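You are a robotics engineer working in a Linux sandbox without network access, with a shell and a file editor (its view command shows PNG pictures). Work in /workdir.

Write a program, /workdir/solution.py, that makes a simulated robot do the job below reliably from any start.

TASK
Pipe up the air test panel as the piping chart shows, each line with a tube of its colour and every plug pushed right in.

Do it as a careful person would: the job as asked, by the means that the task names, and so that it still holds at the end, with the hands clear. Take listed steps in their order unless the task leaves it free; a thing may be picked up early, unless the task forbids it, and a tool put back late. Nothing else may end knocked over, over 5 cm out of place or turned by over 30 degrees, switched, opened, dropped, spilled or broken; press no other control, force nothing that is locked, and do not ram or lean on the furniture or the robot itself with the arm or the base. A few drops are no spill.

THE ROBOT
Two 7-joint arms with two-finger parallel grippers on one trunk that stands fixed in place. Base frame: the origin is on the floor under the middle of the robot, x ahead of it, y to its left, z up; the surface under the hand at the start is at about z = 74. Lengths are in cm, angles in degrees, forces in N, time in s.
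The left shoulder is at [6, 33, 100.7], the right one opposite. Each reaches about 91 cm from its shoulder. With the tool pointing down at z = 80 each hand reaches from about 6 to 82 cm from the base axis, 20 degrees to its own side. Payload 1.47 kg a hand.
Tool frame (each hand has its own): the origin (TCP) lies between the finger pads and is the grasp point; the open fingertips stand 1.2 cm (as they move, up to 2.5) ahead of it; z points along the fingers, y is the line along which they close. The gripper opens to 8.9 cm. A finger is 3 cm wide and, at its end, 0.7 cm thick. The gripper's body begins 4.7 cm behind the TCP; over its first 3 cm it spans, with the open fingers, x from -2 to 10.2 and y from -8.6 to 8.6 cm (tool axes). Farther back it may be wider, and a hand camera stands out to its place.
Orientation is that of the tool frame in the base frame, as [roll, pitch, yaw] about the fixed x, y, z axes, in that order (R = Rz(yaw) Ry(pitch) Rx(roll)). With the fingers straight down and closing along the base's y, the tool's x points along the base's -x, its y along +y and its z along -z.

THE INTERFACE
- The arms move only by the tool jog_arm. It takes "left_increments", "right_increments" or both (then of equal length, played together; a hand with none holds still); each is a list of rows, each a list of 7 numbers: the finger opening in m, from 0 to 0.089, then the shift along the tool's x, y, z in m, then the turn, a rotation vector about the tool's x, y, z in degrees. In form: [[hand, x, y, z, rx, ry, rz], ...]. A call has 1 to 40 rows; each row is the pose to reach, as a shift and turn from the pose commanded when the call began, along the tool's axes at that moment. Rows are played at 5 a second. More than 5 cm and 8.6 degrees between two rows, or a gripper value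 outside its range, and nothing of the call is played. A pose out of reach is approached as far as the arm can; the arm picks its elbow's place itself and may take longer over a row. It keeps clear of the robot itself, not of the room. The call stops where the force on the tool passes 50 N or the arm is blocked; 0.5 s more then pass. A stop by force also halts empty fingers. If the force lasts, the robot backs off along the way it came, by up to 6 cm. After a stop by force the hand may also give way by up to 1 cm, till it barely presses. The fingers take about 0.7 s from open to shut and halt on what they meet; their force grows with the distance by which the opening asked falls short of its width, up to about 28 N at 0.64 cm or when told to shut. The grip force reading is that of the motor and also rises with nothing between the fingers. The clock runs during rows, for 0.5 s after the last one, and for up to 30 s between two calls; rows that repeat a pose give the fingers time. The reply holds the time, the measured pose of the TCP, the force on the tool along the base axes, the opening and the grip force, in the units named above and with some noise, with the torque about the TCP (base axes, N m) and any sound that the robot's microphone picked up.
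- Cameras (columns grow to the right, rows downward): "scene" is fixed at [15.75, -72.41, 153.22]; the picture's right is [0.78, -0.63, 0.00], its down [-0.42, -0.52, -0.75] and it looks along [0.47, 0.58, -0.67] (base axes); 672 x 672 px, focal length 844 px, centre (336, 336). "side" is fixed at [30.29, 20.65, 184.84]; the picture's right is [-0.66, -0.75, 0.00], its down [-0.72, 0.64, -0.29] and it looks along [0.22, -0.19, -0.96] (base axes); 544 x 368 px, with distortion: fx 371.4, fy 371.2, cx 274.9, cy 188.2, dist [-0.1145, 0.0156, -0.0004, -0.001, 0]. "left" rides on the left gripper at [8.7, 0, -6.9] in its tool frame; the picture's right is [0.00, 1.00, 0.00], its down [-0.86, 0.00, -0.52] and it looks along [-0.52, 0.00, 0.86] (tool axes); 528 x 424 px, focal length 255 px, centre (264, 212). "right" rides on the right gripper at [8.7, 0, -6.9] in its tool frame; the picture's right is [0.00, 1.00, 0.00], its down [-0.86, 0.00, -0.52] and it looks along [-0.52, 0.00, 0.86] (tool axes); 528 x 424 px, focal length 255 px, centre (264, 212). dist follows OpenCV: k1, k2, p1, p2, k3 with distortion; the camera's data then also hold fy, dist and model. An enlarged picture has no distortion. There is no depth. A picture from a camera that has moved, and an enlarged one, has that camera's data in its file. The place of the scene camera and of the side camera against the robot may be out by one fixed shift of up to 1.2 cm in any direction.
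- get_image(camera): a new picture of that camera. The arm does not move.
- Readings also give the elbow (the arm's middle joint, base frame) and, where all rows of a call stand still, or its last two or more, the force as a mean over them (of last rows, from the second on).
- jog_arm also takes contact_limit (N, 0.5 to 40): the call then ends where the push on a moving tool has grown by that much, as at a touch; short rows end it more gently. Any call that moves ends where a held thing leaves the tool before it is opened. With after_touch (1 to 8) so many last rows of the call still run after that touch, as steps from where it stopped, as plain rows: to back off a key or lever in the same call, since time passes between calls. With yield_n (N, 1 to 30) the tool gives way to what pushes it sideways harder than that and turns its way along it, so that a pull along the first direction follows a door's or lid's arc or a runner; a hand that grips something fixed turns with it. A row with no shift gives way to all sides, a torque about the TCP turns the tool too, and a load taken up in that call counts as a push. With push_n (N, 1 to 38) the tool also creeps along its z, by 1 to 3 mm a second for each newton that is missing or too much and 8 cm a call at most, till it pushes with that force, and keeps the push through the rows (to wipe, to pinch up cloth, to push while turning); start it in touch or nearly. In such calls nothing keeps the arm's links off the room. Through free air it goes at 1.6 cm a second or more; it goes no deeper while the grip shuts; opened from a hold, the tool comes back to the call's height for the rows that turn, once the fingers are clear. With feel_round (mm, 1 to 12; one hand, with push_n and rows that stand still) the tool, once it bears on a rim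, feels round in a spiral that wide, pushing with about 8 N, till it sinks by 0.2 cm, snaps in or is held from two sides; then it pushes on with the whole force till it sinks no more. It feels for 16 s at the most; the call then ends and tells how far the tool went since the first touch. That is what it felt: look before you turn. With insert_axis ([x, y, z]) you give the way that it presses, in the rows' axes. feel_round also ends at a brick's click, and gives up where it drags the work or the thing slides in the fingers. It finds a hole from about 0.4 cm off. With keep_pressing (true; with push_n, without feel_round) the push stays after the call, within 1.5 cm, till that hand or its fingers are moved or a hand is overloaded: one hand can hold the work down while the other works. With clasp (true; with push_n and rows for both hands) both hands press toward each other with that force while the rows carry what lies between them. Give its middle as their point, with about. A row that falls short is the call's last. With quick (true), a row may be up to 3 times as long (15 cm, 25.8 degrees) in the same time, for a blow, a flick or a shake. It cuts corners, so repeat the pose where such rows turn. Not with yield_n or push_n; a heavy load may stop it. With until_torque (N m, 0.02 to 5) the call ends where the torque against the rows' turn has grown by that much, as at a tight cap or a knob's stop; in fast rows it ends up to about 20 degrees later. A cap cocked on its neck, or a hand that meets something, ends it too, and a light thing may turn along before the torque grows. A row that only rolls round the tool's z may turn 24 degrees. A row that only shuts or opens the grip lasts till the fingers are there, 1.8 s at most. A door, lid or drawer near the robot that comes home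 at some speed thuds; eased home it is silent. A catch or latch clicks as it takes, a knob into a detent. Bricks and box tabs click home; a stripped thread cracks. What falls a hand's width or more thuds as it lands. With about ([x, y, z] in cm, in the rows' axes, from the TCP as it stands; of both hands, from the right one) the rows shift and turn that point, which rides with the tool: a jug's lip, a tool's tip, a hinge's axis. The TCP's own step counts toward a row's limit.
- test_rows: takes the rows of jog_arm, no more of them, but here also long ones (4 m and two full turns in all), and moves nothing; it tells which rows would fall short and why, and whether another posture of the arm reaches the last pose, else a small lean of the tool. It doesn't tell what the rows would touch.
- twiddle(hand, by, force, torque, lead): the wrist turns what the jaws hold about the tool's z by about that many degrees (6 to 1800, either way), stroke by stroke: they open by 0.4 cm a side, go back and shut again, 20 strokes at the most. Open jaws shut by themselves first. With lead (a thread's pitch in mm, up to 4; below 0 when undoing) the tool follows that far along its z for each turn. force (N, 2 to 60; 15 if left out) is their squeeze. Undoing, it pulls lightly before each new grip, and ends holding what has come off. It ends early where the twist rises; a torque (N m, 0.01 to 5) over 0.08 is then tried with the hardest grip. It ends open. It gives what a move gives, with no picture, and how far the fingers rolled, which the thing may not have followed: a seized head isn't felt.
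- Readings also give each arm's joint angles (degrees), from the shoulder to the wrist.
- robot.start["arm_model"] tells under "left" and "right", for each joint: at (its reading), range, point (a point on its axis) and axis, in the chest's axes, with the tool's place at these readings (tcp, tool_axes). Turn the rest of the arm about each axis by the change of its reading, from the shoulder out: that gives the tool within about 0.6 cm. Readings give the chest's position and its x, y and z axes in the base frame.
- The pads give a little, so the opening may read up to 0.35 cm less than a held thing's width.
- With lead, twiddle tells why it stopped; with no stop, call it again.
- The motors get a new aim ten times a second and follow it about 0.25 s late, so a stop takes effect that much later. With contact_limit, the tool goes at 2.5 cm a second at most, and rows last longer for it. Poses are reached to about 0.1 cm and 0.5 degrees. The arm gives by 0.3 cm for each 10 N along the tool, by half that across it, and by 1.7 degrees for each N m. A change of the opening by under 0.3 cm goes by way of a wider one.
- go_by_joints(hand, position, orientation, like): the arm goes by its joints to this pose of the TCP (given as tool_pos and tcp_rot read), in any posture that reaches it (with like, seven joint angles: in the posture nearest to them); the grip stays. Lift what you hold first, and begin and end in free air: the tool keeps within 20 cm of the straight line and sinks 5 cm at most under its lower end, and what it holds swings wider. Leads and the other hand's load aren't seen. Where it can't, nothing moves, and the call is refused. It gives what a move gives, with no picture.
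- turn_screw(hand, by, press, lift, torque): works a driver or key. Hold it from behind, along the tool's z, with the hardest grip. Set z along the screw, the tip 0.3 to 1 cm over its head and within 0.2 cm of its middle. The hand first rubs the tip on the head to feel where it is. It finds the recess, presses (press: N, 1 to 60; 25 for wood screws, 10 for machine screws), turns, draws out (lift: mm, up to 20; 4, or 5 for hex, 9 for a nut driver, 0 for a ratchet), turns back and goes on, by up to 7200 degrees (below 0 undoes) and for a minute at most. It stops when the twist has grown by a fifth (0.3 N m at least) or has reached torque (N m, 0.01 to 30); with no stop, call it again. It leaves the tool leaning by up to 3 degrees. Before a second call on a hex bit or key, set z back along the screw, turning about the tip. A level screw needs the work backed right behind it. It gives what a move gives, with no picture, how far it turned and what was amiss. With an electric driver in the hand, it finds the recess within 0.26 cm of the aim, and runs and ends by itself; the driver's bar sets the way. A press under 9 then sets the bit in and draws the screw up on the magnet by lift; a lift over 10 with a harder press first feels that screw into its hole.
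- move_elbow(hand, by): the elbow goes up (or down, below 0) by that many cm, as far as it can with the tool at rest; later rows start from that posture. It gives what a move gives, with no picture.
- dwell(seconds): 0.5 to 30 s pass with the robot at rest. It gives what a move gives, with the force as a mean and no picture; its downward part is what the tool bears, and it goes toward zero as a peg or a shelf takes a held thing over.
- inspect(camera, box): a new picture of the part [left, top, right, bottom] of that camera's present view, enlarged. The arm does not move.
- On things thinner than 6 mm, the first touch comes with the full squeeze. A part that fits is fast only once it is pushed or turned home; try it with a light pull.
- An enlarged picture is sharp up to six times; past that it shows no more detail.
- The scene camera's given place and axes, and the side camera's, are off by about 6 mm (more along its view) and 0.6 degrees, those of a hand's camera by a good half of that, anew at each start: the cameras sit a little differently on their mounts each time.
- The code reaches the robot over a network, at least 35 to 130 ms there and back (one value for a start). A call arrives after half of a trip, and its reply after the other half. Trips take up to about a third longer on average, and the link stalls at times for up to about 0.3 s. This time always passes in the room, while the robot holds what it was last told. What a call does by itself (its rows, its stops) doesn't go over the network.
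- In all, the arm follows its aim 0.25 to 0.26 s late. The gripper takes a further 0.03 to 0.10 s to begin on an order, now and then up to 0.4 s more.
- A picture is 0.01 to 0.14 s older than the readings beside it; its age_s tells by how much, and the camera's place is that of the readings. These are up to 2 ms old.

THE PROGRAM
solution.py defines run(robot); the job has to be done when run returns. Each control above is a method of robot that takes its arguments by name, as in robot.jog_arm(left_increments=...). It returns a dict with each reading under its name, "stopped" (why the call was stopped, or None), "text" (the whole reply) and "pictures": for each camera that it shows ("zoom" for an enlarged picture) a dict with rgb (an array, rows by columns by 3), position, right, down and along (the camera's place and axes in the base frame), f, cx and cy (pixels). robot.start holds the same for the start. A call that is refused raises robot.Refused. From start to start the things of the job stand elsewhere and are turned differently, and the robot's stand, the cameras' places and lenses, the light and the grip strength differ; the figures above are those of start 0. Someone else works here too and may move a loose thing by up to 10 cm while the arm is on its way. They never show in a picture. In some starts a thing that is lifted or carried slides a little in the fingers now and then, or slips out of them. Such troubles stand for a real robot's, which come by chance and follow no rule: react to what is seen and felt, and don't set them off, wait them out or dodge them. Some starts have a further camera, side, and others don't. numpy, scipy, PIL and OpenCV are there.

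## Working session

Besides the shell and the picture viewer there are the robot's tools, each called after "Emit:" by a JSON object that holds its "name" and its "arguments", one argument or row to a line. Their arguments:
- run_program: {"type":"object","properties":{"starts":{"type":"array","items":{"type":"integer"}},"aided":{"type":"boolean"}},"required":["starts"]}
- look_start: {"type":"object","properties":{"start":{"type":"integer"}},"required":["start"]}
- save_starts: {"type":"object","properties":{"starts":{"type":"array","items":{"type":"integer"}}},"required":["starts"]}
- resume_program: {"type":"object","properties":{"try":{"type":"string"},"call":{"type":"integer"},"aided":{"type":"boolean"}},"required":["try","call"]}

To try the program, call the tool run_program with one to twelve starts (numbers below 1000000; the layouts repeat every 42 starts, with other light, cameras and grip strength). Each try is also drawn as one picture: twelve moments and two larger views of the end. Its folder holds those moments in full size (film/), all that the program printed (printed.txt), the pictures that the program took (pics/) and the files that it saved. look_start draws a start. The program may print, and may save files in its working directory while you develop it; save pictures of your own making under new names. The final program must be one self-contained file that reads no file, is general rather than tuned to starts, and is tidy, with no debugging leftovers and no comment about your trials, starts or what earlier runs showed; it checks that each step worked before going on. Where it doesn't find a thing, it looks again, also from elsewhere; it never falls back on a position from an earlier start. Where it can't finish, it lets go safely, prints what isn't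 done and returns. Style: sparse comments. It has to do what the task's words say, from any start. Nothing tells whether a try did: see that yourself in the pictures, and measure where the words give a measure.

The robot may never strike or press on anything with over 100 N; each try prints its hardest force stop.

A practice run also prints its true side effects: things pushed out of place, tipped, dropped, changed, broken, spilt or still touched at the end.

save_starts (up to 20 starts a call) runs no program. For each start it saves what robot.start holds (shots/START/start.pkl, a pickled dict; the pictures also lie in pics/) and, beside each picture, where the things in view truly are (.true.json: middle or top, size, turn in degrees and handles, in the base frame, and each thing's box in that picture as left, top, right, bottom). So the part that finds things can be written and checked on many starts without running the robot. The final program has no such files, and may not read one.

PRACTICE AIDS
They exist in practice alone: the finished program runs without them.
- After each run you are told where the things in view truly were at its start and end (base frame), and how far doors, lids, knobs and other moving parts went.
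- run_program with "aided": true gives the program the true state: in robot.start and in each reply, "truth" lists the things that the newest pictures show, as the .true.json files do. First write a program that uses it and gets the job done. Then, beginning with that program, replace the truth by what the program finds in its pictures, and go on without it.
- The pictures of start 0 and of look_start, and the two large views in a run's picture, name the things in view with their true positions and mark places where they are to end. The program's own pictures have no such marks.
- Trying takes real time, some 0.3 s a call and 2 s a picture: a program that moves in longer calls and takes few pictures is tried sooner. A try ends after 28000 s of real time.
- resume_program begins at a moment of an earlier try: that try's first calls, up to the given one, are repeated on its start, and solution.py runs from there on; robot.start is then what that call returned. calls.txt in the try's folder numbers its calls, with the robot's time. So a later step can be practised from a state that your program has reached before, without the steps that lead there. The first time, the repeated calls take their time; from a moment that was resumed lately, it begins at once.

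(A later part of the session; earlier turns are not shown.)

```bash
cd /workdir && cat src/e_job.py
```

```text
# ---------------------------------------------------------------- handling

class Setback(Exception):
    """A step did not work; it can be tried again after a new look."""


def take(grip):
    """Comes down beside any tubes overhead, pushes them aside, and closes on the part."""
    hand, hover = grip.hand, grip.pos + grip.HOVER * UP
    above = vec(*(hover + grip.entry)[:2], max(TABLE_Z + 11, hover[2] + 3))
    if norm(turn_of(hand.rot.T @ grip.rot)) > 60 or norm(hand.pos - above) > 25:
        hand.travel(above + 5 * UP, grip.rot)
    if norm(grip.entry) or (norm(grip.overhead[:, :2]) < 4).sum() > 3:
        hand.move(above, grip.rot, opening=0.3)
        if hand.follow([(hover + grip.entry, grip.rot), (hover, grip.rot)], step=1.0, contact_limit=14):
            hand.move(opening=grip.opening)
    else:
        hand.follow([(above, grip.rot), (hover + 0.5 * UP, grip.rot)], opening=grip.opening)
    miss = (grip.pos - hand.pos) * vec(1, 1, 0)
    if hand.stopped or norm(miss) > 0.7:
        raise Setback("the hand did not reach the plug")
    hand.move(grip.pos + miss / 2, grip.rot, step=0.3, contact_limit=7)
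    log('   down', hand.pos - grip.pos, hand.force)  #DBG
    if hand.stopped:
        hand.move(hand.pos + 0.05 * UP)
    if hand.pos[2] - grip.pos[2] > (0.25 if grip.part == "tube" else 0.45):
        raise Setback("a finger landed on something")
    hand.move(opening=0.25 if grip.part == "tube" else 0.0, hold=1, free=False)
    log('   gap', hand.gap)  #DBG
    check_hold(grip)


def holds(grip):
    return grip.hand.opening < 0.3 and -0.3 < grip.hand.gap - 2 * grip.radius < 0.2


def check_hold(grip):
    if not holds(grip):
        raise Setback("the fingers do not hold the " + grip.part)


def release(hand, wide=True):
    """Lets go and lifts the hand clear, opening further on the way so that no tube stays caught."""
    hand.move(opening=max(2.6, hand.gap), hold=1)
    hand.rebase()
    if wide:
        hand.move(hand.pos + 4 * UP, step=1.0)
    hand.move(vec(*hand.pos[:2], max(hand.pos[2], TABLE_Z + 11)), opening=5.0 if wide else 2.6, step=1.5)
    hand.move(vec(*hand.pos[:2], max(hand.pos[2], TABLE_Z + 17)), opening=WIDE_OPEN)


def lead(grip, poses, limit=8):
    """Carries what is held through these poses, and stops where its tube catches."""
    arrived = grip.hand.follow(poses, step=1.0, contact_limit=limit)
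    check_hold(grip)
    return arrived


def way_out(grip):
    hover = grip.pos + grip.HOVER * UP
    return [(hover, grip.rot), (hover + grip.entry, grip.rot)]


def shift(grip):
    """Draws the plug, low over the table, to where it can be taken."""
    pos, rot = grip.target
    log('   shift to', pos, grip.spot)  #DBG
    lead(grip, way_out(grip) + [(pos + 2 * UP, rot)])
    grip.hand.picture()  #DBG
    grip.hand.move(vec(*grip.hand.aim_pos[:2], pos[2]), step=0.4, contact_limit=5)
    release(grip.hand)


class Insertion:
    """Works a held plug into a port by feel."""

    SEARCH = ((0, 0), (0, 0.3), (0, -0.3), (0, 0.6), (0, -0.6), (0.25, 0), (-0.25, 0), (0, 0.9), (0, -0.9))

    def __init__(self, panel, grip, plug, port):
        self.panel, self.grip, self.hand, self.mouth = panel, grip, grip.hand, panel.port(port)
        self.tip = (plug.point(TIP) - self.hand.pos) @ self.hand.rot * vec(1, 0, 1)
        self.rot = attitude(panel.yaw, grip.tilt)

    def pose(self, along, back, height):
        """The tool pose that puts the plug's tip here."""
        return self.panel.before(along, back, height) - self.rot @ self.tip, self.rot

    def offset(self):
        """The tip from the port's mouth: inward, left and up."""
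        return (self.hand.pos + self.hand.rot @ self.tip - self.mouth) @ self.panel.axes

    def nudge(self, step):
        """Moves the aim a little, and returns the push on the plug."""
        hand = self.hand
        hand.move(hand.aim_pos + self.panel.axes @ step, step=0.3, hold=2, free=False)
        log('   nudge', self.offset(), hand.force, hand.gap, hand.heard[-8:])  #DBG
        check_hold(self.grip)
        return -hand.force @ self.panel.inward

    def steer(self, depth, aside, gain):
        return self.nudge((vec(depth, *aside) - self.offset()) * vec(1, gain, gain))

    def slide(self, by):
        """A step along the port that gives way to sideways force."""
        return self.nudge(vec(by, *(self.hand.force @ self.panel.axes)[1:] / 60))

    def enter(self, aside):
        slack = self.steer(-0.35, aside, 1.0)
        for _ in range(3):
            if norm(self.offset()[1:] - aside) > 0.1 or self.offset()[0] > -0.1:
                slack = self.steer(-0.35, aside, 0.6)
        push = self.steer(0.3, aside, 0.4) - slack
        for _ in range(4):
            if push < 6.5 and self.offset()[0] < 0.65:
                push = self.steer(self.offset()[0] + 0.35, aside, 0.4) - slack
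        return self.offset()[0] > 0.55

    def push_home(self):
        """Pushes till the plug snaps in, and tries it with a light pull."""
        snaps = self.hand.heard.count("snap")
        for _ in range(9):
            push = self.slide(0.45)
            if push > (12 if self.hand.heard.count("snap") > snaps else 24):
                break
        depth = self.offset()[0]
        for _ in range(5):
            if push > -3.5 and depth - self.offset()[0] < 0.4:
                push = self.slide(-max((push + 5) / 22, 0.15))
        snapped = self.hand.heard.count("snap") > snaps
        log('   PUSHED snap', snapped, 'depth', round(depth, 2), 'pull', round(push, 1), self.offset())  #DBG
        if depth - self.offset()[0] > 0.4 or not (snapped or push <= -3.5):
            return False
        self.slide(max(-push, 0) / 20)
        return True


# ---------------------------------------------------------------- the job

class Piping:
    SURVEYS = ((0, 0), (-7, 5), (12, 0), (5, -5), (-7, -4), (12, 7))

    def __init__(self, robot):
        self.hands = [Hand(robot, "left"), Hand(robot, "right")]
        self.panel, self.lines = None, []
        self.failed, self.ghosts = [], []
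        self.tries, self.pushes = Counter(), Counter()
        self.pops = 0

    def work(self):
        self.panel = locate_panel(self.hands)
        self.lines = [Line(self.panel, *entry) for entry in CHART]
        pickle.dump((self.panel.origin, self.panel.yaw, [h.mount for h in self.hands]), open('panel.pkl', 'wb'))  #DBG
        fruitless = 0
        for _ in range(70):
            if self.hands[0].reply['clock'] > CAP or self.hands[1].reply['clock'] > CAP: raise Stuck('cap')  #DBG
            pops = sum(hand.heard.count("pop") for hand in self.hands)
            if pops > self.pops or all(line.done for line in self.lines):
                if not self.check_ports():
                    continue
                self.pops = pops
                if all(line.done for line in self.lines):
                    return
            plan = self.survey(fruitless)
            choice = self.choose(plan, 0.6 if fruitless < 2 else 0.4)
            if choice and self.attempt(plan, *choice):
                fruitless = 0
            else:
                fruitless += 1
            if fruitless > 14:
                break
        raise Stuck("the plugs that are left could not be found or taken")

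    # ------------------------------------------------------------ looking

    def survey(self, variant=0):
        """Looks over the table from above with both hands, from elsewhere for each variant."""
        outward, back = self.SURVEYS[variant % len(self.SURVEYS)]
        for hand in sorted(self.hands, key=lambda hand: hand.sign * hand.pos[1]):
            along = 39.5 - hand.sign * (22.5 + outward)
            pose = hand.camera_pose(self.panel.before(along, 15.5 + back, 47), attitude(self.panel.yaw, 14 + back / 2))
            if norm(hand.pos - pose[0]) > 1:
                hand.travel(*pose)
            if hand.opening < WIDE_OPEN:
                hand.move(opening=WIDE_OPEN)
        sight = Sight([hand.picture(CLEAR_BOX) for hand in self.hands], self.panel)
        log('SURVEY', [v.n for v in sight.views], [p for l in self.lines for p in l.filled])  #DBG
        return Plan(sight, self.lines)

    def make_way(self, hand, *points):
        other = self.hands[hand.sign > 0]
        aside = vec(32, 36 * other.sign, 108)
        if min(hand.sign * (point[1] - other.pos[1]) for point in points) < 36 and norm(other.pos - aside) > 1:
            other.travel(aside, attitude())

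    def viewpoints(self, hands, point):
        """A hand and its poses for two slanting views of a point and one from straight above."""
        above = vec(*point[:2], self.panel.table + 23)
        for hand, turn, ahead in product(hands, (0, 30, -30, 60, -60, 90, -90), (-4, 4)):
            yaw = self.panel.yaw + turn
            poses = [hand.camera_pose(above + heading_axes(yaw) @ vec(x, y, 0), attitude(yaw, TILT - 2.5 * x))
                     for x, y in ((ahead, 6 * hand.sign), (ahead, -6 * hand.sign), (0, 0))]
            if all(hand.reaches(*pose) for pose in poses):
                return hand, poses
        raise Setback("no camera can get above the plug")

    def look_closely(self, plan, hand, point):
        hand, poses = self.viewpoints([hand, self.hands[hand.sign > 0]], point)
        self.make_way(hand, point)
        if norm(turn_of(hand.rot.T @ poses[0][1])) > 50 or norm(hand.pos - poses[0][0]) > 38:
            hand.travel(poses[0][0] + 3 * UP, poses[0][1])
        views = []
        for pose, pan in zip(poses, (66 * hand.sign, -66 * hand.sign, 0)):
            hand.move(*pose, opening=WIDE_OPEN, step=4.5, hold=1)
            views.insert(0, hand.picture(CLEAR_BOX + [pan, 0, pan, 0]))
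        log('CLOSE', [v.n for v in views], point)  #DBG
        close = Sight(views, self.panel)
        plan.add_look(close, point)
        return close

    def check_ports(self):
        """Looks at everything that was plugged in; False if a plug had to be pushed home again."""
        for first, last in ((0, 20), (28, 42), (46, 63), (70, 81)):
            group = [(line, port) for line in self.lines for port in line.filled if first <= PORTS[port] <= last]
            if not group:
                continue
            hand, views = self.hands[first > 42], []
            self.make_way(hand, self.panel.before(first, 0, 0), self.panel.before(last, 0, 0))
            for side, go in ((-1, hand.travel), (1, hand.move)):
                place = self.panel.before((first + last) / 2 + 3.5 * side, 2, 27)
                go(*hand.camera_pose(place, attitude(self.panel.yaw)))
                views.append(hand.picture(CLEAR_BOX - side * vec(40, 0, 40, 0)))
            sight = Sight(views, self.panel)
            for line, port in group:
                out = sight.standing_out(line.seated(port))
                if out is None:
                    log('EMPTY', port)  #DBG
                    line.filled.remove(port)
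                elif out > 0.22:
                    self.push_again(Plan(sight, []), hand, line, port, out)
                    return False
        return True

    # ------------------------------------------------------------ choosing

    def moves(self, sight, colour, least):
        """The moves of one colour that agree with the chart and with what is plugged in."""
        lines = [line for line in self.lines if line.colour == colour and not line.done]
        begun = next((line for line in lines if line.filled), None)
        count = sum(2 - len(line.filled) for line in lines)
        if not lines:
            return []

        def credit(plug):
            doubts = sum(ghost.colour == colour and norm(ghost.middle - plug.middle) < 1.2 for ghost in self.ghosts)
            return plug.likeness + 0.2 * bool(plug.mate) - 0.25 * doubts

        loose = sorted(sight.plugs(colour), key=credit, reverse=True)[:count + 1]
        sight.pair_up(loose + ([begun.seated(begun.filled[0])] if begun else []))
        loose = [plug for plug in sorted(loose, key=credit, reverse=True)[:count] if credit(plug) > least]
        single = [plug for plug in loose if plug.mate not in loose]
        if begun:
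            ends = [plug for plug in loose if plug.mate and plug.mate.port]
            if not ends and len(loose) == count and len(single) == 1 and not single[0].mate:
                ends = single
            return [Move(plug, begun, port) for plug in ends for port in begun.ports if port not in begun.filled]
        for plug in single:
            plug.mate, plug.winding = None, 0.0
        if len(loose) == count and len(single) == 2:
            single[0].mate, single[1].mate = single[::-1]
        moves = []
        for plug in loose:
            mine, others = ([self.panel.local(p.middle)[0] for p in loose if (p in (plug, plug.mate)) == own]
                            for own in (True, False))
            line = lines[0 if np.mean(mine) < np.mean(others if others and plug.mate else 38) else -1]
            if abs(plug.winding) > 60:
                ports = [line.ports[0 if plug.winding > 0 else 1]]
            elif plug.mate:
                ports = [line.ports[0 if plug.tube[12, 1] > plug.mate.tube[12, 1] else 1]]
            else:
                ports = line.ports
            moves += [Move(plug, line, port) for port in ports]
        return moves

    def forecast(self, moves):
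        """A function that tells how much trouble a first end makes now and for the lines after it."""
        starts = [move for move in moves if not move.line.filled]
        fresh = frozenset(move.line for move in starts)
        along = {move: self.panel.local(move.plug.middle)[0] for move in starts}

        @lru_cache(None)
        def trouble(move, waiting=fresh):
            rest = waiting - {move.line}
            arches = [line for line in self.lines if line.filled or line in fresh - waiting]
            cost = 5 * any(line.traps(move.plug.middle, move.port) for line in arches)
            cost += 12 * any(line.spans(move.landing) and not line.spans(move.far_end) for line in arches)
            for other in starts:
                if other.line in rest:
                    for end in (PORTS[move.port], move.landing - 3 * move.side):
                        if (along[other] - along[move]) * (end - along[other]) > 0:
                            cost += 0.3 * abs(end - along[other])
            return cost + min((trouble(other, rest) for other in starts if other.line in rest), default=0)

        return trouble

    def choose(self, plan, least):
        """The move to make next and the hand for it, or None."""
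        moves = [move for colour in COLOURS for move in self.moves(plan.sight, colour, least)]
        trouble = self.forecast(moves)
        best = min((trouble(move) for move in moves if not move.line.filled), default=0)
        options = []
        for move in moves:
            grip = direct_grip(plan, self.hands, move, self.failed)
            cost = min(grip.cost if grip else 6, 6) + 6 * ramp(move.plug.likeness, 0.75, 0.4)
            cost += 4 * max(self.tries[move.port] - 1, 0)
            cost += -16 if move.line.filled else trouble(move) - best + 4 * (not move.plug.mate)
            options.append((cost, move, grip.hand if grip else self.hands[int(move.plug.middle[1] < 0)]))
            move.note = (round(cost, 1), move.plug, move.port, 0 if move.line.filled else round(trouble(move) - best, 1), grip)  #DBG
        for o in sorted(options, key=lambda o: o[0])[:5]: log('   option', *o[1].note)  #DBG
        return min(options, key=lambda option: option[0])[1:] if options else None

    # ------------------------------------------------------------ acting

    def attempt(self, plan, move, hand):
        """Plugs the plug in, or lays it where it can be taken; False if neither came about."""
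        log('HANDLE', hand.reply['clock'], move.plug, move.port, hand.side, 'tries', self.tries[move.port])  #DBG
        grip = None
        self.tries[move.port] += 1
        try:
            grip = self.find_grip(plan, move, hand)
            self.make_way(grip.hand, grip.point, grip.target[0] if grip.target else self.panel.port(move.port))
            take(grip)
            if grip.target:
                shift(grip)
            else:
                self.plug_in(plan, move, grip)
            return True
        except Setback:
            log('SETBACK', traceback.format_exc().splitlines()[-1])  #DBG
            if grip:
                grip.hand.picture()  #DBG
                self.failed.append(grip.point)
                self.put_back(grip)
            return False

    def find_grip(self, plan, move, hand):
        plug = move.plug
        seen = Plug(plug.colour, plug.pose)
        self.look_closely(plan, hand, plug.middle).locate(plug, plan.sight.view_of(plug.middle).place)
        log('   fitted', plug, truth_near(plan.sight.view_of(seen.middle), plug.point(0.6)))  #DBG
        if plug.likeness < 0.5:
            self.ghosts.append(seen)
            raise Setback("the plug is not where it was seen")
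        grip = direct_grip(plan, self.hands, move, self.failed)
        log('   direct', grip)  #DBG
        if not grip or grip.cost > 3.5 + 1.5 * self.tries[move.port]:
            other = shifting_grip(plan, self.hands, move, self.failed, 1)
            if other and not plan.looked_at(other.point):
                self.look_closely(plan, other.hand, other.point)
                other = shifting_grip(plan, self.hands, move, self.failed, np.inf)
            grip = other or grip
        log('   grip', grip)  #DBG
        if not grip:
            raise Setback("the plug cannot be gripped")
        return grip

    def route(self, plan, move, grip, insertion):
        """Over the other tubes to the port; a first end goes by a way that leaves its mate in the open."""
        route = way_out(grip)
        start, along = grip.point + grip.entry, PORTS[move.port]
        height = CARRY_HEIGHT + 10 * plan.traps(start, move.port)
        route.append((vec(*route[-1][0][:2], insertion.pose(along, 0, height)[0][2]), grip.rot))
        if not move.line.filled:
            around = [line for line in plan.done if line.within(start) > 0 and line.spans(along)]
            detours = sorted(product(np.arange(0, TRAIL + 1, 3), range(6, 14)), key=lambda d: -2 * d[0] - d[1])
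            for aside, back in detours:
                pose = insertion.pose(along - move.side * aside, back - TIP, height)
                fingers = self.panel.before(along - move.side * aside, back, 0)
                if grip.hand.reaches(*pose) and all(line.within(fingers) > 2.5 for line in around):
                    route.append(pose)
                    break
        return route + [insertion.pose(along, 2, height), insertion.pose(along, 1.2, PORT_HEIGHT)]

    def plug_in(self, plan, move, grip):
        insertion = Insertion(self.panel, grip, move.plug, move.port)
        route = self.route(plan, move, grip, insertion)
        self.make_way(grip.hand, *(pos for pos, _ in route))
        if not lead(grip, route):
            raise Setback("the tube caught on the way")
        held(grip.hand, 'ready', insertion.tip)  #DBG
        if not any(insertion.enter(aside) and insertion.push_home() for aside in insertion.SEARCH):
            raise Setback("the plug did not go in")
        log('   PLUGGED', move.port)  #DBG
        move.line.filled.append(move.port)
        release(grip.hand, wide=False)

    def push_again(self, plan, hand, line, port, out):
        log('RESEAT', port, out)  #DBG
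        self.pushes[port] += 1
        if self.pushes[port] > 3:
            line.filled.remove(port)
            raise Stuck(f"the plug in {port} does not stay in")
        plug = line.seated(port)
        plug.place(np.r_[plug.point(-out), plug.pose[3:]])
        grip = Grip(plan, hand, "sleeve", -0.3, plug.point(-0.3), plug.yaw, TILT)
        with suppress(Setback):
            take(grip)
            Insertion(self.panel, grip, plug, port).push_home()
        release(hand, wide=False)

    def put_back(self, grip):
        """Lays down whatever the fingers still hold, and lifts the hand clear."""
        hand = grip.hand
        if hand.opening < 0.3 < hand.gap and hand.pos[2] > grip.pos[2] + 1:
            place = grip.pos + grip.entry + 0.3 * UP
            drawn = hand.pos - self.panel.inward * max(0, 6 - self.panel.local(hand.pos)[1])
            height = max(hand.pos[2], self.panel.table + CARRY_HEIGHT + 2)
            way = [(drawn, hand.aim_rot), (vec(*drawn[:2], height), hand.aim_rot), (vec(*place[:2], height), grip.rot)]
            hand.follow(way * int(norm((hand.pos - place)[:2]) > 3) + [(place, grip.rot)], step=1.0, contact_limit=8)
        release(hand)

    def withdraw(self):
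        """Lets go, and takes both hands up and away from the panel."""
        for hand in sorted(self.hands, key=lambda hand: hand.pos[2]):
            if hand.pos[2] < TABLE_Z + 16:
                release(hand, wide=False)
            if self.panel:
                hand.travel(vec(36, 28 * hand.sign, 108), attitude())


CAP = 1150  #DBG
def truth_near(view, point):  #DBG
    near = [t for t in view.truth or [] if t['name'].endswith('plug') and norm(vec(*t['centre']) - point) < 2.5]  #DBG
    return [(t['name'], t['centre'], t['yaw'], t.get('tilt')) for t in sorted(near, key=lambda t: norm(vec(*t['centre']) - point))[:1]]  #DBG
def held(hand, tag, tip):  #DBG
    v = hand.picture([176, 175, 352, 316])  #DBG
    log('   HELD', tag, v.n, 'tip', hand.pos + hand.rot @ tip, truth_near(v, hand.pos + hand.rot @ vec(0.8, 0, 2.6)))  #DBG
def run(robot):
    LOG.extend([open('log.txt', 'w'), open('views.pkl', 'wb')])  #DBG
    job = Piping(robot)
    try:
        job.work()
    except (Stuck, robot.Refused) as reason:
        print("Stopped:", reason)
    finally:
        if job.panel: job.survey()  #DBG
        job.withdraw()
    filled = [port for line in job.lines for port in line.filled]
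    missing = [f"{colour} tube into {port}" for colour, *ports in CHART for port in ports if port not in filled]
    print("Not done: " + ", ".join(missing) if missing else "All seven lines are piped.")
```

```bash
cd /workdir && cat src/c_sight.py
```

```text
# ---------------------------------------------------------------- tubes and plugs

def colour_maps(view, panel):
    """How much each pixel looks like each tube colour, judged against the bare table round it."""
    size = view.rgb.shape[1::-1]
    rgb = cv2.GaussianBlur(view.rgb.astype(np.float32), (0, 0), 0.7) + 6
    small = np.log(cv2.resize(rgb, None, fx=0.25, fy=0.25, interpolation=cv2.INTER_AREA))
    spots = view.on_level(4 * mesh(range(small.shape[0]), range(small.shape[1]))[..., ::-1] + 2, panel.table)
    on_table = panel.on_table(spots)
    if not on_table.any():
        return np.zeros(rgb.shape[:2] + (len(MATERIALS),), np.float32)
    shades = small[on_table]
    usual = np.median(shades[shades.mean(1) > np.percentile(shades.mean(1), 70) - 0.6], 0)
    scale = view.f / (view.place[2] - panel.table)
    table = usual
    for darker, lighter in ((0.5, 0.3), (0.25, 0.2), (0.15, 0.12)):
        off = small - table
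        bare = (on_table & (np.ptp(off, axis=-1) < 0.09) & (off.mean(-1) > -darker)
                & (off.mean(-1) < lighter)).astype(np.float32)
        table = ((cv2.GaussianBlur(small * bare[..., None], (0, 0), 0.6 * scale) + 0.003 * usual)
                 / (cv2.GaussianBlur(bare, (0, 0), 0.6 * scale)[..., None] + 0.003))
    r, g, b = np.moveaxis(rgb / np.exp(cv2.resize(table, size)), -1, 0)
    blue = ramp(b - r, 0.3, 0.6) * ramp(b / r, 1.4, 1.8)
    redder = r * b / g ** 2
    red = ramp(r - g, 0.25, 0.55) * ramp(redder, 1.05, 1.35)
    yellow = ramp((r + g) / 2 - b, 0.18, 0.42) * ramp(g - b, 0.06, 0.15) * ramp(redder, 1.35, 1.05)
    plain = 1 - np.maximum(blue, np.maximum(red, yellow))
    white = ramp(b * b / r, 1.25, 1.65) * ramp(r, 0.8, 1.0) * plain
    # Unlike a shadow, black plastic has none of the table's tint.
    untinted = ramp(g - 6 * np.clip(b - g, -1, 0.15 * g), 0.65, 0.3) * ramp(b - r, 0.3, 0.2)
    black = ramp(g, 0.95, 0.45) * untinted
    black = np.minimum(cv2.morphologyEx(black, cv2.MORPH_CLOSE, disc(0.3 * scale)), untinted)
    plain *= cv2.resize(on_table.astype(np.float32), size)
    black, metal = (cv2.morphologyEx(image * plain, cv2.MORPH_OPEN, disc(0.16 * scale))
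                    for image in (black, untinted))
    return np.stack([black, white, blue, red, yellow, metal], -1).astype(np.float32)


class Plug:
    """pose holds the middle of the sleeve, and the yaw and pitch of the way the plug points."""

    def __init__(self, colour, pose, likeness=1.0, port=None):
        self.colour, self.likeness, self.port = colour, likeness, port
        self.mate, self.tube, self.winding = None, None, 0.0
        self.place(pose)

    def place(self, pose):
        self.pose = pose
        self.middle, self.yaw, self.pitch = pose[:3], wrap(pose[3]), pose[4]
        self.axes = heading_axes(self.yaw, self.pitch)

    def point(self, ahead):
        return self.middle + ahead * self.axes[:, 0]

    def overlaps(self, other):
        ahead, aside, _ = (other.middle - self.middle) @ self.axes
        return abs(ahead) < 1.8 and abs(aside) < 1.0

    def __repr__(self):  #DBG
        return f'<{self.colour} {self.port or self.middle} y{self.yaw:.1f} p{self.pitch:.1f} L{self.likeness:.2f}>'  #DBG


def plug_frames(view, poses):
    """For each pose, rows: along the plug, across it as the view shows it, and toward the camera."""
    axis = direction(poses[:, 3], poses[:, 4])
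    across = unit(np.cross(axis, poses[:, :3] - view.place))
    return np.stack([axis, across, np.cross(axis, across)], 1)


def plug_pixels(view, poses, spots):
    """For each pose, the pixels that show these (ahead, across) spots on and beside the plug."""
    ahead, aside = spots.reshape(-1, 2).T
    radius = np.interp(ahead, [REAR - 0.4, REAR - 0.1, SLEEVE + 0.4, SLEEVE + 0.7],
                       [TUBE_R, SLEEVE_R, SLEEVE_R, STEM_R])
    local = np.stack([ahead, aside, np.sqrt(np.maximum(radius ** 2 - aside ** 2, 0))], -1)
    return view.project(poses[:, None, :3] + local @ plug_frames(view, poses)).reshape((-1,) + spots.shape)


def plug_likeness(view, colour, poses):
    """About 1 where a plug lies in plain view, and 0.5 or less where there is none."""
    own = view.maps[colour]

    def seen(image, ahead, across):
        return sample(image, plug_pixels(view, poses, mesh(ahead, across)))

    def share(image, ahead, across):
        return seen(image, ahead, across).mean((1, 2))

    along = np.linspace(0.2 - SLEEVE, SLEEVE - 0.2, 6)
    allowed = np.maximum(own, 0.6 * view.covers[colour])
    tube = seen(allowed, [-2.2, -2.7, -3.3, -3.9], [-0.2, 0, 0.2]).max(2).mean(1)
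    return (share(allowed, along, [-0.5, -0.3, 0, 0.3, 0.5])
            - 0.4 * share(own, along, [-0.95, 0.95])
            - 0.2 * share(own, [1.7, 2.1], [-0.6, 0.6])
            - 0.15 * share(own, [-1.5], [-0.45, 0, 0.45])
            - 0.15 * share(own, [-2.0, -2.4], [-0.6, 0.6])
            - 0.15 * share(own, [3.3, 3.7], [-0.15, 0.15])
            - (0.1 if colour == "white" else 0.4) * share(own, [1.8, 2.2, 2.6], [-0.2, 0, 0.2])
            - 0.3 * (1 - tube))


def fit_lying(view, plug):
    """Fits the sleeve's outline in one view, taking the plug to lie flat on the table."""
    spots = mesh(np.arange(-1.65, 1.7, 0.1), np.arange(-1.05, 1.1, 0.1)).reshape(-1, 2)
    inside = np.minimum(SLEEVE - abs(spots[:, 0]), SLEEVE_R - abs(spots[:, 1]))
    weights = inside * np.exp(-(inside / 0.22) ** 2)
    weights /= np.where(weights > 0, weights[weights > 0].sum(), -weights[weights < 0].sum())
    image = np.maximum(view.maps[plug.colour], 0.4 * view.covers[plug.colour])
    pose = climb(lambda poses: sample(image, plug_pixels(view, poses, spots)) @ weights,
                 plug.pose, np.diag([0.15, 0.15, 0, 4, 0])[[0, 1, 3]])
    return Plug(plug.colour, pose, plug_likeness(view, plug.colour, pose[None])[0])


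def plug_edges():
    """Rows: a point on an edge, the way across that edge, and the way that an end face there looks."""
    edges = []
    for first, last, radius in ((0.2 - SLEEVE, SLEEVE - 0.2, SLEEVE_R), (SLEEVE + 0.35, TIP - 0.2, STEM_R)):
        for ahead, side in product(np.arange(first, last + 0.01, 0.2), (-1, 1)):
            edges.append((ahead, side * radius, 0.03 * radius, 0, 1, 0))
    for ahead, radius, facing, angles in (
            (REAR, COLLAR_R, -1, (-55, -40, 40, 55)), (-SLEEVE, COLLAR_R, 0, range(-45, 46, 15)),
            (SLEEVE, SLEEVE_R - 0.07, 1, (-60, -50, -40, 40, 50, 60)), (SLEEVE, STEM_R, 0, range(-40, 41, 20)),
            (TIP, STEM_R - 0.07, 1, range(-40, 41, 20))):
        edges += [(ahead, radius * np.sin(a), radius * np.cos(a), 1, 0, facing) for a in np.radians(angles)]
    return np.array(edges)


def edge_score(view, near, width):
    """A function that tells for plug poses how sharply their edges show in this view."""
    image = cv2.GaussianBlur(np.log(view.rgb.astype(np.float32) + 40), (0, 0), 0.7 * width * view.f / view.depth(near))
    edges = plug_edges()

    def score(poses):
        frames = plug_frames(view, poses)
        camera_ahead = ((view.place - poses[:, :3]) * frames[:, 0]).sum(-1)
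        local = np.repeat(edges[None, :, :3], len(poses), 0)
        local[..., 2] *= np.where((camera_ahead[:, None] - edges[:, 0]) * edges[:, 5] > 0, -1, 1)
        points, across = poses[:, None, :3] + local @ frames, width * edges[:, 3:5] @ frames[:, :2]
        step = norm(sample(image, view.project(points + across)) - sample(image, view.project(points - across)))
        return (step / (step + 0.25)).mean(1)

    return score


def lowest_point(poses):
    slope = np.sin(np.radians(poses[..., 4]))
    return poses[..., 2] + np.minimum(-SLEEVE * abs(slope) - SLEEVE_R, TIP * slope - STEM_R)


class Sight:
    """What some views show of the table in front of the panel."""

    def __init__(self, views, panel):
        self.views, self.panel = views, panel
        for view in views:
            maps = colour_maps(view, panel)
            view.maps = {name: maps[..., k].copy() for k, name in enumerate(MATERIALS)}
            view.covers = {colour: np.max([view.maps[other] for other in COLOURS[2:] if other != colour], 0)
                           for colour in COLOURS}
            view.maps["any"] = maps.max(-1)

    def best_view(self, points, near=None):
        """For each point, the number of the view that shows it from most nearly above it (or near), or -1."""
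        near = points if near is None else near
        away = np.array([np.where(view.shows(points, 2), norm((near - view.place)[..., :2]), np.inf)
                         for view in self.views])
        return np.where(np.isfinite(away.min(0)), away.argmin(0), -1)

    def view_of(self, point):
        return self.views[self.best_view(point)]

    def share(self, name, points, unseen=0.0, near=None):
        best, out = self.best_view(points, near), np.full(points.shape[:-1], unseen, np.float32)
        for k, view in enumerate(self.views):
            if (best == k).any():
                out[best == k] = sample(view.maps[name], view.project(points[best == k]))
        return out

    def pass_over(self, points, radius, views):
        """From now on takes what runs through these points for mere cover."""
        for view in views:
            mask = np.zeros_like(view.maps["any"])
            width = 2 * radius * view.f / view.depth(points[0])
            cv2.polylines(mask, [view.project(points).astype(np.int32)], False, 1, int(width) + 2)
            for name in MATERIALS:
                view.maps[name] *= 1 - mask
            for colour in COLOURS:
                view.covers[colour] = np.maximum(view.covers[colour], mask)

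    def plugs(self, colour):
        """What looks like a loose plug of this colour, likeliest first."""
        panel = self.panel
        grid = panel.before(*mesh(np.arange(-19, 100, 0.2), np.arange(-1, TABLE_DEPTH + 2, 0.2)).T, SLEEVE_R)
        core = cv2.filter2D(self.share(colour, grid), -1, disc(3) / disc(3).sum())
        tried = mesh([-0.35, 0, 0.35], [-0.35, 0, 0.35], [0], np.arange(0, 360, 12), [0]).reshape(-1, 5)
        guesses = []
        while core.max() > 0.35 and len(guesses) < 110:
            row, column = np.unravel_index(core.argmax(), core.shape)
            cv2.circle(core, (int(column), int(row)), 4, 0, -1)
            poses = np.r_[grid[row, column], 0, 0] + tried
            likeness = plug_likeness(self.view_of(grid[row, column]), colour, poses)
            guesses.append(Plug(colour, poses[likeness.argmax()], likeness.max()))
        found, kept = [], []
        for guess in sorted(guesses, key=lambda plug: -plug.likeness)[:20]:
            if guess.likeness > 0.3 and not any(guess.overlaps(plug) and plug.likeness > 0.75 for plug in found):
                found.append(fit_lying(self.view_of(guess.middle), guess))
        for plug in sorted(found, key=lambda plug: -plug.likeness):
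            if plug.likeness > 0.35 and not any(plug.overlaps(other) for other in kept):
                kept.append(plug)
        return kept

    def trace(self, plug, others, height=TUBE_R):
        """Follows the plug's tube: its likeliest course, and a (cost, points, winding) to each other plug."""
        def tube_end(end):
            view = self.views[self.best_view(end.point(REAR), plug.middle)]
            return view.on_level(view.project(end.point(REAR - 0.2)), self.panel.table + height)

        step, bends = 0.7, vec(0, -5, 5, -12, 12, -20, 20, -30, 30, -45, 45)
        ends = [tube_end(other) for other in others]
        paths, yaws, costs = tube_end(plug)[None, None], vec(plug.yaw + 180), vec(0)
        routes, course = [(np.inf, None, 0)] * len(others), None
        for length in np.arange(step, TUBE_LENGTH * 1.25, step):
            parents = np.repeat(np.arange(len(yaws)), len(bends))
            costs = (costs[:, None] + (bends / 60) ** 2).ravel()
            yaws = (yaws[:, None] + bends).ravel()
            points = paths[parents, -1] + step * direction(yaws)
            hidden = np.maximum(self.share("any", points, near=plug.middle), self.panel.local(points)[1] > TABLE_DEPTH)
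            costs += ramp(self.share(plug.colour, points, near=plug.middle), 0.8, 0.1) * (1 - 0.7 * hidden)
            order = np.argsort(costs)
            cells = np.round(np.c_[points[order, :2] / 0.25, yaws[order] / 8]) @ vec(1e6, 1e3, 1)
            keep = order[np.sort(np.unique(cells, return_index=True)[1])][:200]
            paths = np.concatenate([paths[parents[keep]], points[keep, None]], 1)
            doubled = (norm(paths[:, :-3] - paths[:, -1:]) < 0.6).any(1)
            yaws, costs = yaws[keep], costs[keep] + 0.6 * doubled
            if length < TUBE_LENGTH:
                course = paths[0]
            for k, (other, end) in enumerate(zip(others, ends)):
                total = (costs + (norm(paths[:, -1] - end) / 0.8) ** 2 + (wrap(yaws - other.yaw) / 40) ** 2
                         + ((length - TUBE_LENGTH) / 4) ** 2)
                if total.min() < routes[k][0]:
                    routes[k] = total.min(), paths[total.argmin()], yaws[total.argmin()] - plug.yaw - 180
        return course, routes

    def pair_up(self, plugs):
        """Tells each plug its tube and, where the tube can be followed all the way, its mate."""
        links = []
        for plug in plugs:
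            others = [other for other in plugs if other is not plug]
            plug.tube, routes = self.trace(plug, others)
            links += [(cost - 10 * (plug.likeness + other.likeness), plug, other, path, winding)
                      for other, (cost, path, winding) in zip(others, routes) if cost < 15]
            log('   links', plug, [round(float(r[0]), 1) for r in routes])  #DBG
        for _, plug, other, path, winding in sorted(links, key=lambda link: link[0]):
            if not plug.mate and not other.mate:
                plug.mate, plug.tube, plug.winding = other, path, winding
                other.mate, other.tube, other.winding = plug, path[::-1], -winding

    def locate(self, plug, eye):
        """Measures in these close views a plug that lies somewhere on the line of sight from eye."""
        table = self.panel.table

        def sunk(poses):
            return np.maximum(table - 0.25 - lowest_point(poses), 0)

        def likeness(poses):
            each = np.sort([plug_likeness(view, plug.colour, poses) for view in self.views], 0)
            return vec(0.2, 0.35, 0.45) @ each - sunk(poses)

        ray = (eye - plug.middle) / (eye - plug.middle)[2]
        tried = mesh([-0.3, 0, 0.3], [-0.3, 0, 0.3], np.arange(0, 6.1, 0.4), [-12, 0, 12, 168, 180, 192],
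                     [-36, -18, 0, 18]).reshape(-1, 5)
        tried[:, :2] += np.outer(tried[:, 2], ray[:2])
        pose = climb(likeness, plug.pose + tried[likeness(plug.pose + tried).argmax()],
                     np.diag([0.15, 0.15, 0.3, 5, 8]))
        steps = np.diag([0.08, 0.08, 0.2, 2, 5])
        tried = pose + mesh([0], [0], range(-3, 4), [0], range(-4, 5)).reshape(-1, 5) @ steps
        for fineness in (1, 0.5):
            scores = [edge_score(view, pose[:3], 0.09 * fineness) for view in self.views]

            def sharpness(poses):
                return sum(score(poses) for score in scores) - sunk(poses)

            pose = climb(sharpness, tried[sharpness(tried).argmax()], steps * fineness)
            tried = pose[None]
        plug.likeness = likeness(tried)[0]
        pose[4] *= abs(pose[4]) > 4
        if lowest_point(pose) < table + 0.2:
            pose[2] += table - lowest_point(pose)
        plug.place(pose)

    def standing_out(self, plug):
        """How far a plug that should be seated stands out of its port, or None if it is not there."""
        outs = np.arange(-0.2, 1.7, 0.04)
        poses = plug.pose - np.outer(outs, [*plug.axes[:, 0], 0, 0])
        spots = mesh(np.arange(0.2 - SLEEVE, 0.9, 0.2), [-0.45, 0, 0.45])
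        filled = np.min([sample(view.maps[plug.colour], plug_pixels(view, poses, spots)).mean((1, 2))
                         for view in self.views], 0)
        sharpness = np.mean([edge_score(view, plug.middle, 0.06)(poses) for view in self.views], 0)
        best = (sharpness + 0.2 * filled).argmax()
        log('   SEAT', plug.port, plug.colour, round(outs[best], 2), round(filled[best], 2), round(sharpness[best], 2), [v.n for v in self.views])  #DBG
        return outs[best] if filled[best] > 0.4 else None

    def clouds(self):
        """By material, points on what the first view shows, at the heights where the others agree."""
        top, *others = self.views
        pixels = mesh(*(np.arange(2, size, 4) for size in top.rgb.shape[:2]))[..., ::-1]
        heights = np.r_[np.arange(0.3, 2, 0.2), np.arange(2.2, 8.5, 0.3)]
        points = np.array([top.on_level(pixels, self.panel.table + height) for height in heights])
        spots = [view.project(points) for view in others]
        clouds = {}
        for name in MATERIALS:
            own = sample(top.maps[name], pixels)
            agreed = own * sum(sample(view.maps[name], at, 0.5) for view, at in zip(others, spots))
            best = (gaussian_filter(agreed, (0.7, 2.5, 2.5)) - 0.2 * ramp(heights, 1, 3)[:, None, None]).argmax(0)
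            clouds[name] = np.take_along_axis(points, best[None, ..., None], 0)[0][own > 0.5]
        return clouds
```

```bash
cd /workdir && ./py w/su.py 'runs/016*'; cat w/tv.py; cat w/op.py; ls runs/016*/ | head -30; nproc
```

```text
0 1193.1 FAIL Stopped: cap Not done: blue tube into VA 0:DOWN 1:B!the_sleeve 2:B!the_way 3:AIR 4:B!the_way 5:B!the_way 6:E~tu 7:E~tu 8:E 9:A 10:UP 11:C 12:OPEN^ 13:VAC 14:CUP 15:B~tu 16:OUT~tu 17:OUT!the_way 18:OUT!the_way 19:IN 20:OUT 21:B!the_way 22:B!the_way 23:B!was_seen 24:B!was_seen 25:B!the_way 26:B!was_seen 27:B!the_way 28:B!the_way 29:- 30:B!was_seen 31:B!the_way 32:- 33:B~tu 34:-
1 1184.5 FAIL Stopped: cap Not done: black tube into R 0:DOWN 1:B 2:A^ 3:UP 4:OPEN 5:C 6:AIR 7:E^!on_something 8:E^ 9:SHUT^!go_in(n104)(nosnap) 10:SHUT(n14) 11:D~tu^ 12:D~tu^ 13:D!was_seen(nosnap)[pop][RESEAT][EMPTY] 14:C~tu^!on_something 15:C~tu!on_something 16:C~tu^!on_something 17:D^!on_something 18:C~tu!on_something 19:D~tu!on_something 20:VAC 21:CUP 22:-
3 914.0 FAIL Traceback (most recent call last):   Fil 0:OPEN 1:C 2:SHUT 3:D 4:IN 5:OUT 6:AIR 7:E(nosnap) 8:B^!the_sleeve 9:CUP~tu 10:VAC 11:CUP 12:B~tu 13:B 14:DOWN^ 15:UP^!on_something 16:UP^ 17:A~tu^ 18:- 19:-
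7 1004.1 OK 0:AIR 1:E 2:C 3:OPEN^!the_sleeve 4:OPEN 5:D^ 6:SHUT(nosnap) 7:DOWN 8:B 9:A^ 10:UP 11:OUT(nosnap) 12:IN~tu 13:IN(n16) 14:VAC^!on_something 15:VAC~tu 16:CUP^ 17:VAC^(n18)[RESEAT] 18:-
8 1172.5 FAIL Stopped: cap Not done: white tube into P 0:OPEN 1:C 2:AIR 3:E^!on_something 4:E^ 5:D^(n14) 6:SHUT~tu 7:SHUT~tu 8:SHUT~tu[pop] 9:SHUT(n18)(nosnap)[pop][RESEAT][EMPTY] 10:D~sl 11:D[pop] 12:CUP 13:VAC^ 14:IN 15:OUT 16:B~tu 17:B~tu 18:DOWN~tu 19:B(n24) 20:DOWN~tu 21:DOWN~tu 22:A!on_something 23:DOWN~tu 24:-
14 914.2 OK 0:OPEN 1:C 2:DOWN 3:B 4:AIR 5:E^ 6:OUT^ 7:IN^!the_sleeve 8:IN^ 9:SHUT^ 10:D 11:CUP^ 12:VAC 13:UP 14:- 15:- 16:A!was_seen 17:A^(n18)(nosnap)[RESEAT] 18:-
17 613.5 FAIL Traceback (most recent call last):   Fil 0:OPEN 1:C 2:AIR 3:E^!on_something 4:E^!on_something 5:E^ 6:IN 7:OUT 8:B 9:DOWN^ 10:UP^ 11:A~tu^ 12:- 13:-
21 809.6 FAIL Traceback (most recent call last):   Fil 0:OPEN 1:C 2:AIR 3:E~tu 4:E 5:D^(nosnap) 6:SHUT^ 7:VAC 8:CUP^ 9:DOWN 10:B 11:OUT^(nosnap) 12:IN^ 13:UP^ 14:A~tu^ 15:- 16:-
33 959.8 OK 0:OPEN 1:C 2:AIR 3:E^!on_something 4:E^ 5:DOWN 6:B 7:A 8:UP 9:SHUT^ 10:D^(n20) 11:OUT~tu 12:OUT 13:IN^ 14:CUP~tu 15:VAC 16:CUP~tu 17:CUP 18:-
34 1107.6 OK 0:OPEN 1:C~tu 2:C~tu 3:C 4:AIR 5:E^ 6:D~tu 7:SHUT(n20) 8:D~tu 9:D^!on_something 10:D~tu!on_something 11:D!was_seen 12:A 13:UP 14:CUP 15:VAC~tu 16:VAC^ 17:D^ 18:B~tu^ 19:B 20:DOWN^(nosnap) 21:OUT 22:IN^[RESEAT] 23:-
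38 1179.7 FAIL Stopped: cap Not done: black tube into R 0:DOWN 1:B 2:A^ 3:UP~tu 4:UP 5:OPEN^!on_something 6:OPEN^ 7:C~tu 8:C~tu 9:C 10:SHUT~st^ 11:SHUT 12:D~tu 13:D~tu 14:D~tu 15:D~tu 16:AIR 17:E~tu!the_tube 18:E~tu 19:E~tu!the_tube 20:E~tu 21:CUP^ 22:VAC^ 23:D~tu!on_something 24:OUT!was_seen 25:E!was_seen 26:D~tu 27:-
41 1165.7 FAIL Stopped: cap Not done: black tube into V 0:DOWN 1:B 2:AIR 3:E 4:C 5:OPEN^ 6:A^ 7:UP^ 8:D 9:SHUT~tu!on_something 10:SHUT~tu 11:SHUT^!on_something 12:SHUT~tu 13:SHUT 14:OUT^!the_sleeve 15:OUT^!the_sleeve 16:CUP~tu 17:CUP^ 18:VAC!was_seen 19:VAC~tu 20:VAC^!the_sleeve 21:VAC~tu 22:VAC^ 23:OUT~tu 24:OUT 25:IN!the_sleeve 26:IN~tu 27:-
# top views of surveys: tv.py RUNNO start:i,j,k ...
from su import *
ims=[];lab=[]
for a in sys.argv[2:]:
    st,ks=a.split(':'); r=f'runs/{sys.argv[1]}_start{st}'; O=ops(r); p=panel(r)
    for k in (range(len(O)) if ks=='' else eval('['+ks+']')):
        V=views(r,nums(O[k]['sv'])); sg=S.Sight.__new__(S.Sight); sg.views=V; sg.panel=p
        ims.append(topview(sg,.18,back=(-4,36))[0]); lab.append(f'{st}:{k}')
mont(ims,3,'/tmp/a.png',1,lab)
from su import *
for a in sys.argv[2:]:
    st,ks=a.split(':'); O=ops(f'runs/{sys.argv[1]}_start{st}')
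    for k in eval('['+ks+']'):
        print('==',st,k); on=False
        for l in O[k]['L']:
            if l.startswith('   grip'): on=True
            if l.lstrip().startswith(('links','arch','option')) and not os.environ.get('O'): continue
            if l.startswith('    .'):
                if not (on or os.environ.get('ALL')) or os.environ.get('Q'): continue
                m=re.match(r'\s+\. (\S+) (\w) \[([^\]]*)\] \[([^\]]*)\] F \[([^\]]*)\] gap (\S+) el \S+ (\[[^\]]*\])(.*)',l); f=lambda s,n=1:' '.join('%g'%round(float(x),n) for x in s.replace(',','').split())
                l=f' . {m[1]} {m[2]} {f(m[3])} | {f(m[4],0)} | F {f(m[5],0)} g{m[6]} {m[7] if os.environ.get("J") else ""} {m[8][8:90]}'
            print(re.sub(r' +',' ',l.rstrip())[:200])
runs/016_start0/:
calls.txt
film
film.png
log.txt
panel.pkl
pics
printed.txt
solution.py
views.pkl

runs/016_start1/:
calls.txt
film
film.png
log.txt
panel.pkl
pics
printed.txt
solution.py
views.pkl

runs/016_start14/:
calls.txt
film
film.png
log.txt
panel.pkl
pics
printed.txt
2
```

```bash
cd /workdir && ./py w/tv.py 016 38:0,1,2,3,4,5,7,8,9,10,11,12,13,14,15,16,17,18 && ./py w/op.py 016 0:1 | head -70
```

```text
== 0 1
HANDLE 85.0 <blue [59.11 12.23 74.71] y-42.2 p0.0 L1.00> VALVE B left tries 0
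CLOSE [23, 22, 21] [59.11 12.23 74.71]
 fitted <blue [59.02 12.23 74.71] y-40.8 p-0.0 L1.00> [('blue plug', [59.5, 11.8, 74.7], -132.0, 90)]
 direct <sleeve DIRECT left [58.79 12.42 74.71] y-41 t15.0 open2.4 a-0.3 rooms[1.95 0.63] entry[0. 0.] c4.5>
 grip <sleeve DIRECT left [58.79 12.42 74.71] y-41 t15.0 open2.4 a-0.3 rooms[1.95 0.63] entry[0. 0.] c4.5>
 . 96.1 r 31.9 -36 108 | -180 -15 0 | F -1 -1 -0 g8.88
 . 98.3 l 58.5 13.1 79.1 | 180 -15 -41 | F 0 0 0 g2.34
 . 100.7 l 58.5 12.9 77.3 | 180 -15 -41 | F 0 0 0 g2.34 'stopped': "stopped in row 8 (left hand): the force on the tool changed by as much
 down [-0.01 -0.13 0.43] [0.5 0.1 0.5]
 . 101.5 l 58.4 13 77.3 | 180 -15 -41 | F 0 0 1 g2.34
 . 102.8 l 58.4 13 77.4 | 180 -15 -41 | F -0 0 0 g1.27
 gap 1.27
 . 114.2 l 61 -2.7 81.5 | -180 -15 0 | F -1 0 -0 g1.27
 HELD ready 24 tip [64.84 -2.72 78.84] [('blue plug', [62.5, -2.7, 78.8], -91.0, 90)]
 . 115.8 l 61.9 -2.9 81.4 | -180 -15 0 | F 0 1 -1 g1.27
 nudge [-0.36 -0.03 -0.03] [ 0.3 0.57 -0.6 ] 1.27 snap
 . 117.4 l 62.5 -2.7 81.5 | -180 -15 0 | F 0 0 -0 g1.27
 nudge [0.24 0.08 0.06] [ 0.09 0.44 -0.5 ] 1.27 snap
 . 118.8 l 62.7 -2.8 81.4 | -180 -15 0 | F -3 2 1 g1.27
 nudge [ 0.49 0.01 -0.09] [-3.41 1.54 1.31] 1.27 snap
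 . 120.1 l 63.1 -2.8 81.4 | -180 -15 0 | F -3 1 0 g1.27
 nudge [ 0.87 0.01 -0.12] [-3.37 1.46 0.4 ] 1.27 snap
 . 121.5 l 63.3 -2.8 81.4 | -180 -14 0 | F -7 3 2 g1.27
 nudge [ 1.05 0.02 -0.13] [-7.33 2.63 1.78] 1.27 snap
 . 122.9 l 63.4 -2.9 81.3 | -180 -14 -0 | F -13 4 3 g1.27
 nudge [ 1.13 -0.08 -0.28] [-13.49 3.89 2.84] 1.27 snap
 . 124.2 l 63.5 -2.9 81.2 | -180 -13 -0 | F -19 5 3 g1.27
 nudge [ 1.23 -0.12 -0.33] [-18.91 4.66 3.25] 1.27 snap
 . 125.6 l 63.9 -2.9 81.3 | -180 -13 -0 | F -21 5 5 g1.27 'heard': 'snap'}
 nudge [ 1.6 -0.13 -0.31] [-21.02 5.12 4.62] 1.27 snapsnap
 . 127.3 l 63.9 -2.7 81.7 | 180 -15 0 | F -1 -2 -1 g1.2
 nudge [1.67 0.11 0.23] [-0.85 -2.2 -0.82] 1.2 snapsnap
 . 128.5 l 63.7 -2.6 81.9 | 180 -15 0 | F 0 -2 1 g0.0
 nudge [1.46 0.2 0.46] [ 0.49 -2.04 1.38] 0.0 snapsnap
SETBACK <run_path>.Setback: the fingers do not hold the sleeve
 . 129.7 l 63.6 -2.5 81.7 | 180 -15 0 | F -0 -0 1 g2.59
 . 131.3 l 63.6 -2.5 85.7 | 180 -15 0 | F -1 -0 0 g2.59
 . 132.3 l 63.6 -2.7 85.7 | 180 -15 0 | F -0 -1 -0 g5.0
 . 133.4 l 63.5 -2.9 91.1 | 180 -15 0 | F -1 -0 0 g8.88
 . 135.3 l 39.2 10.5 111.9 | 180 -17 0 | F 0 -0 -0 g8.88
 . 136.9 r 39.2 -20.5 112 | 180 -16 0 | F 0 -1 1 g8.88
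```

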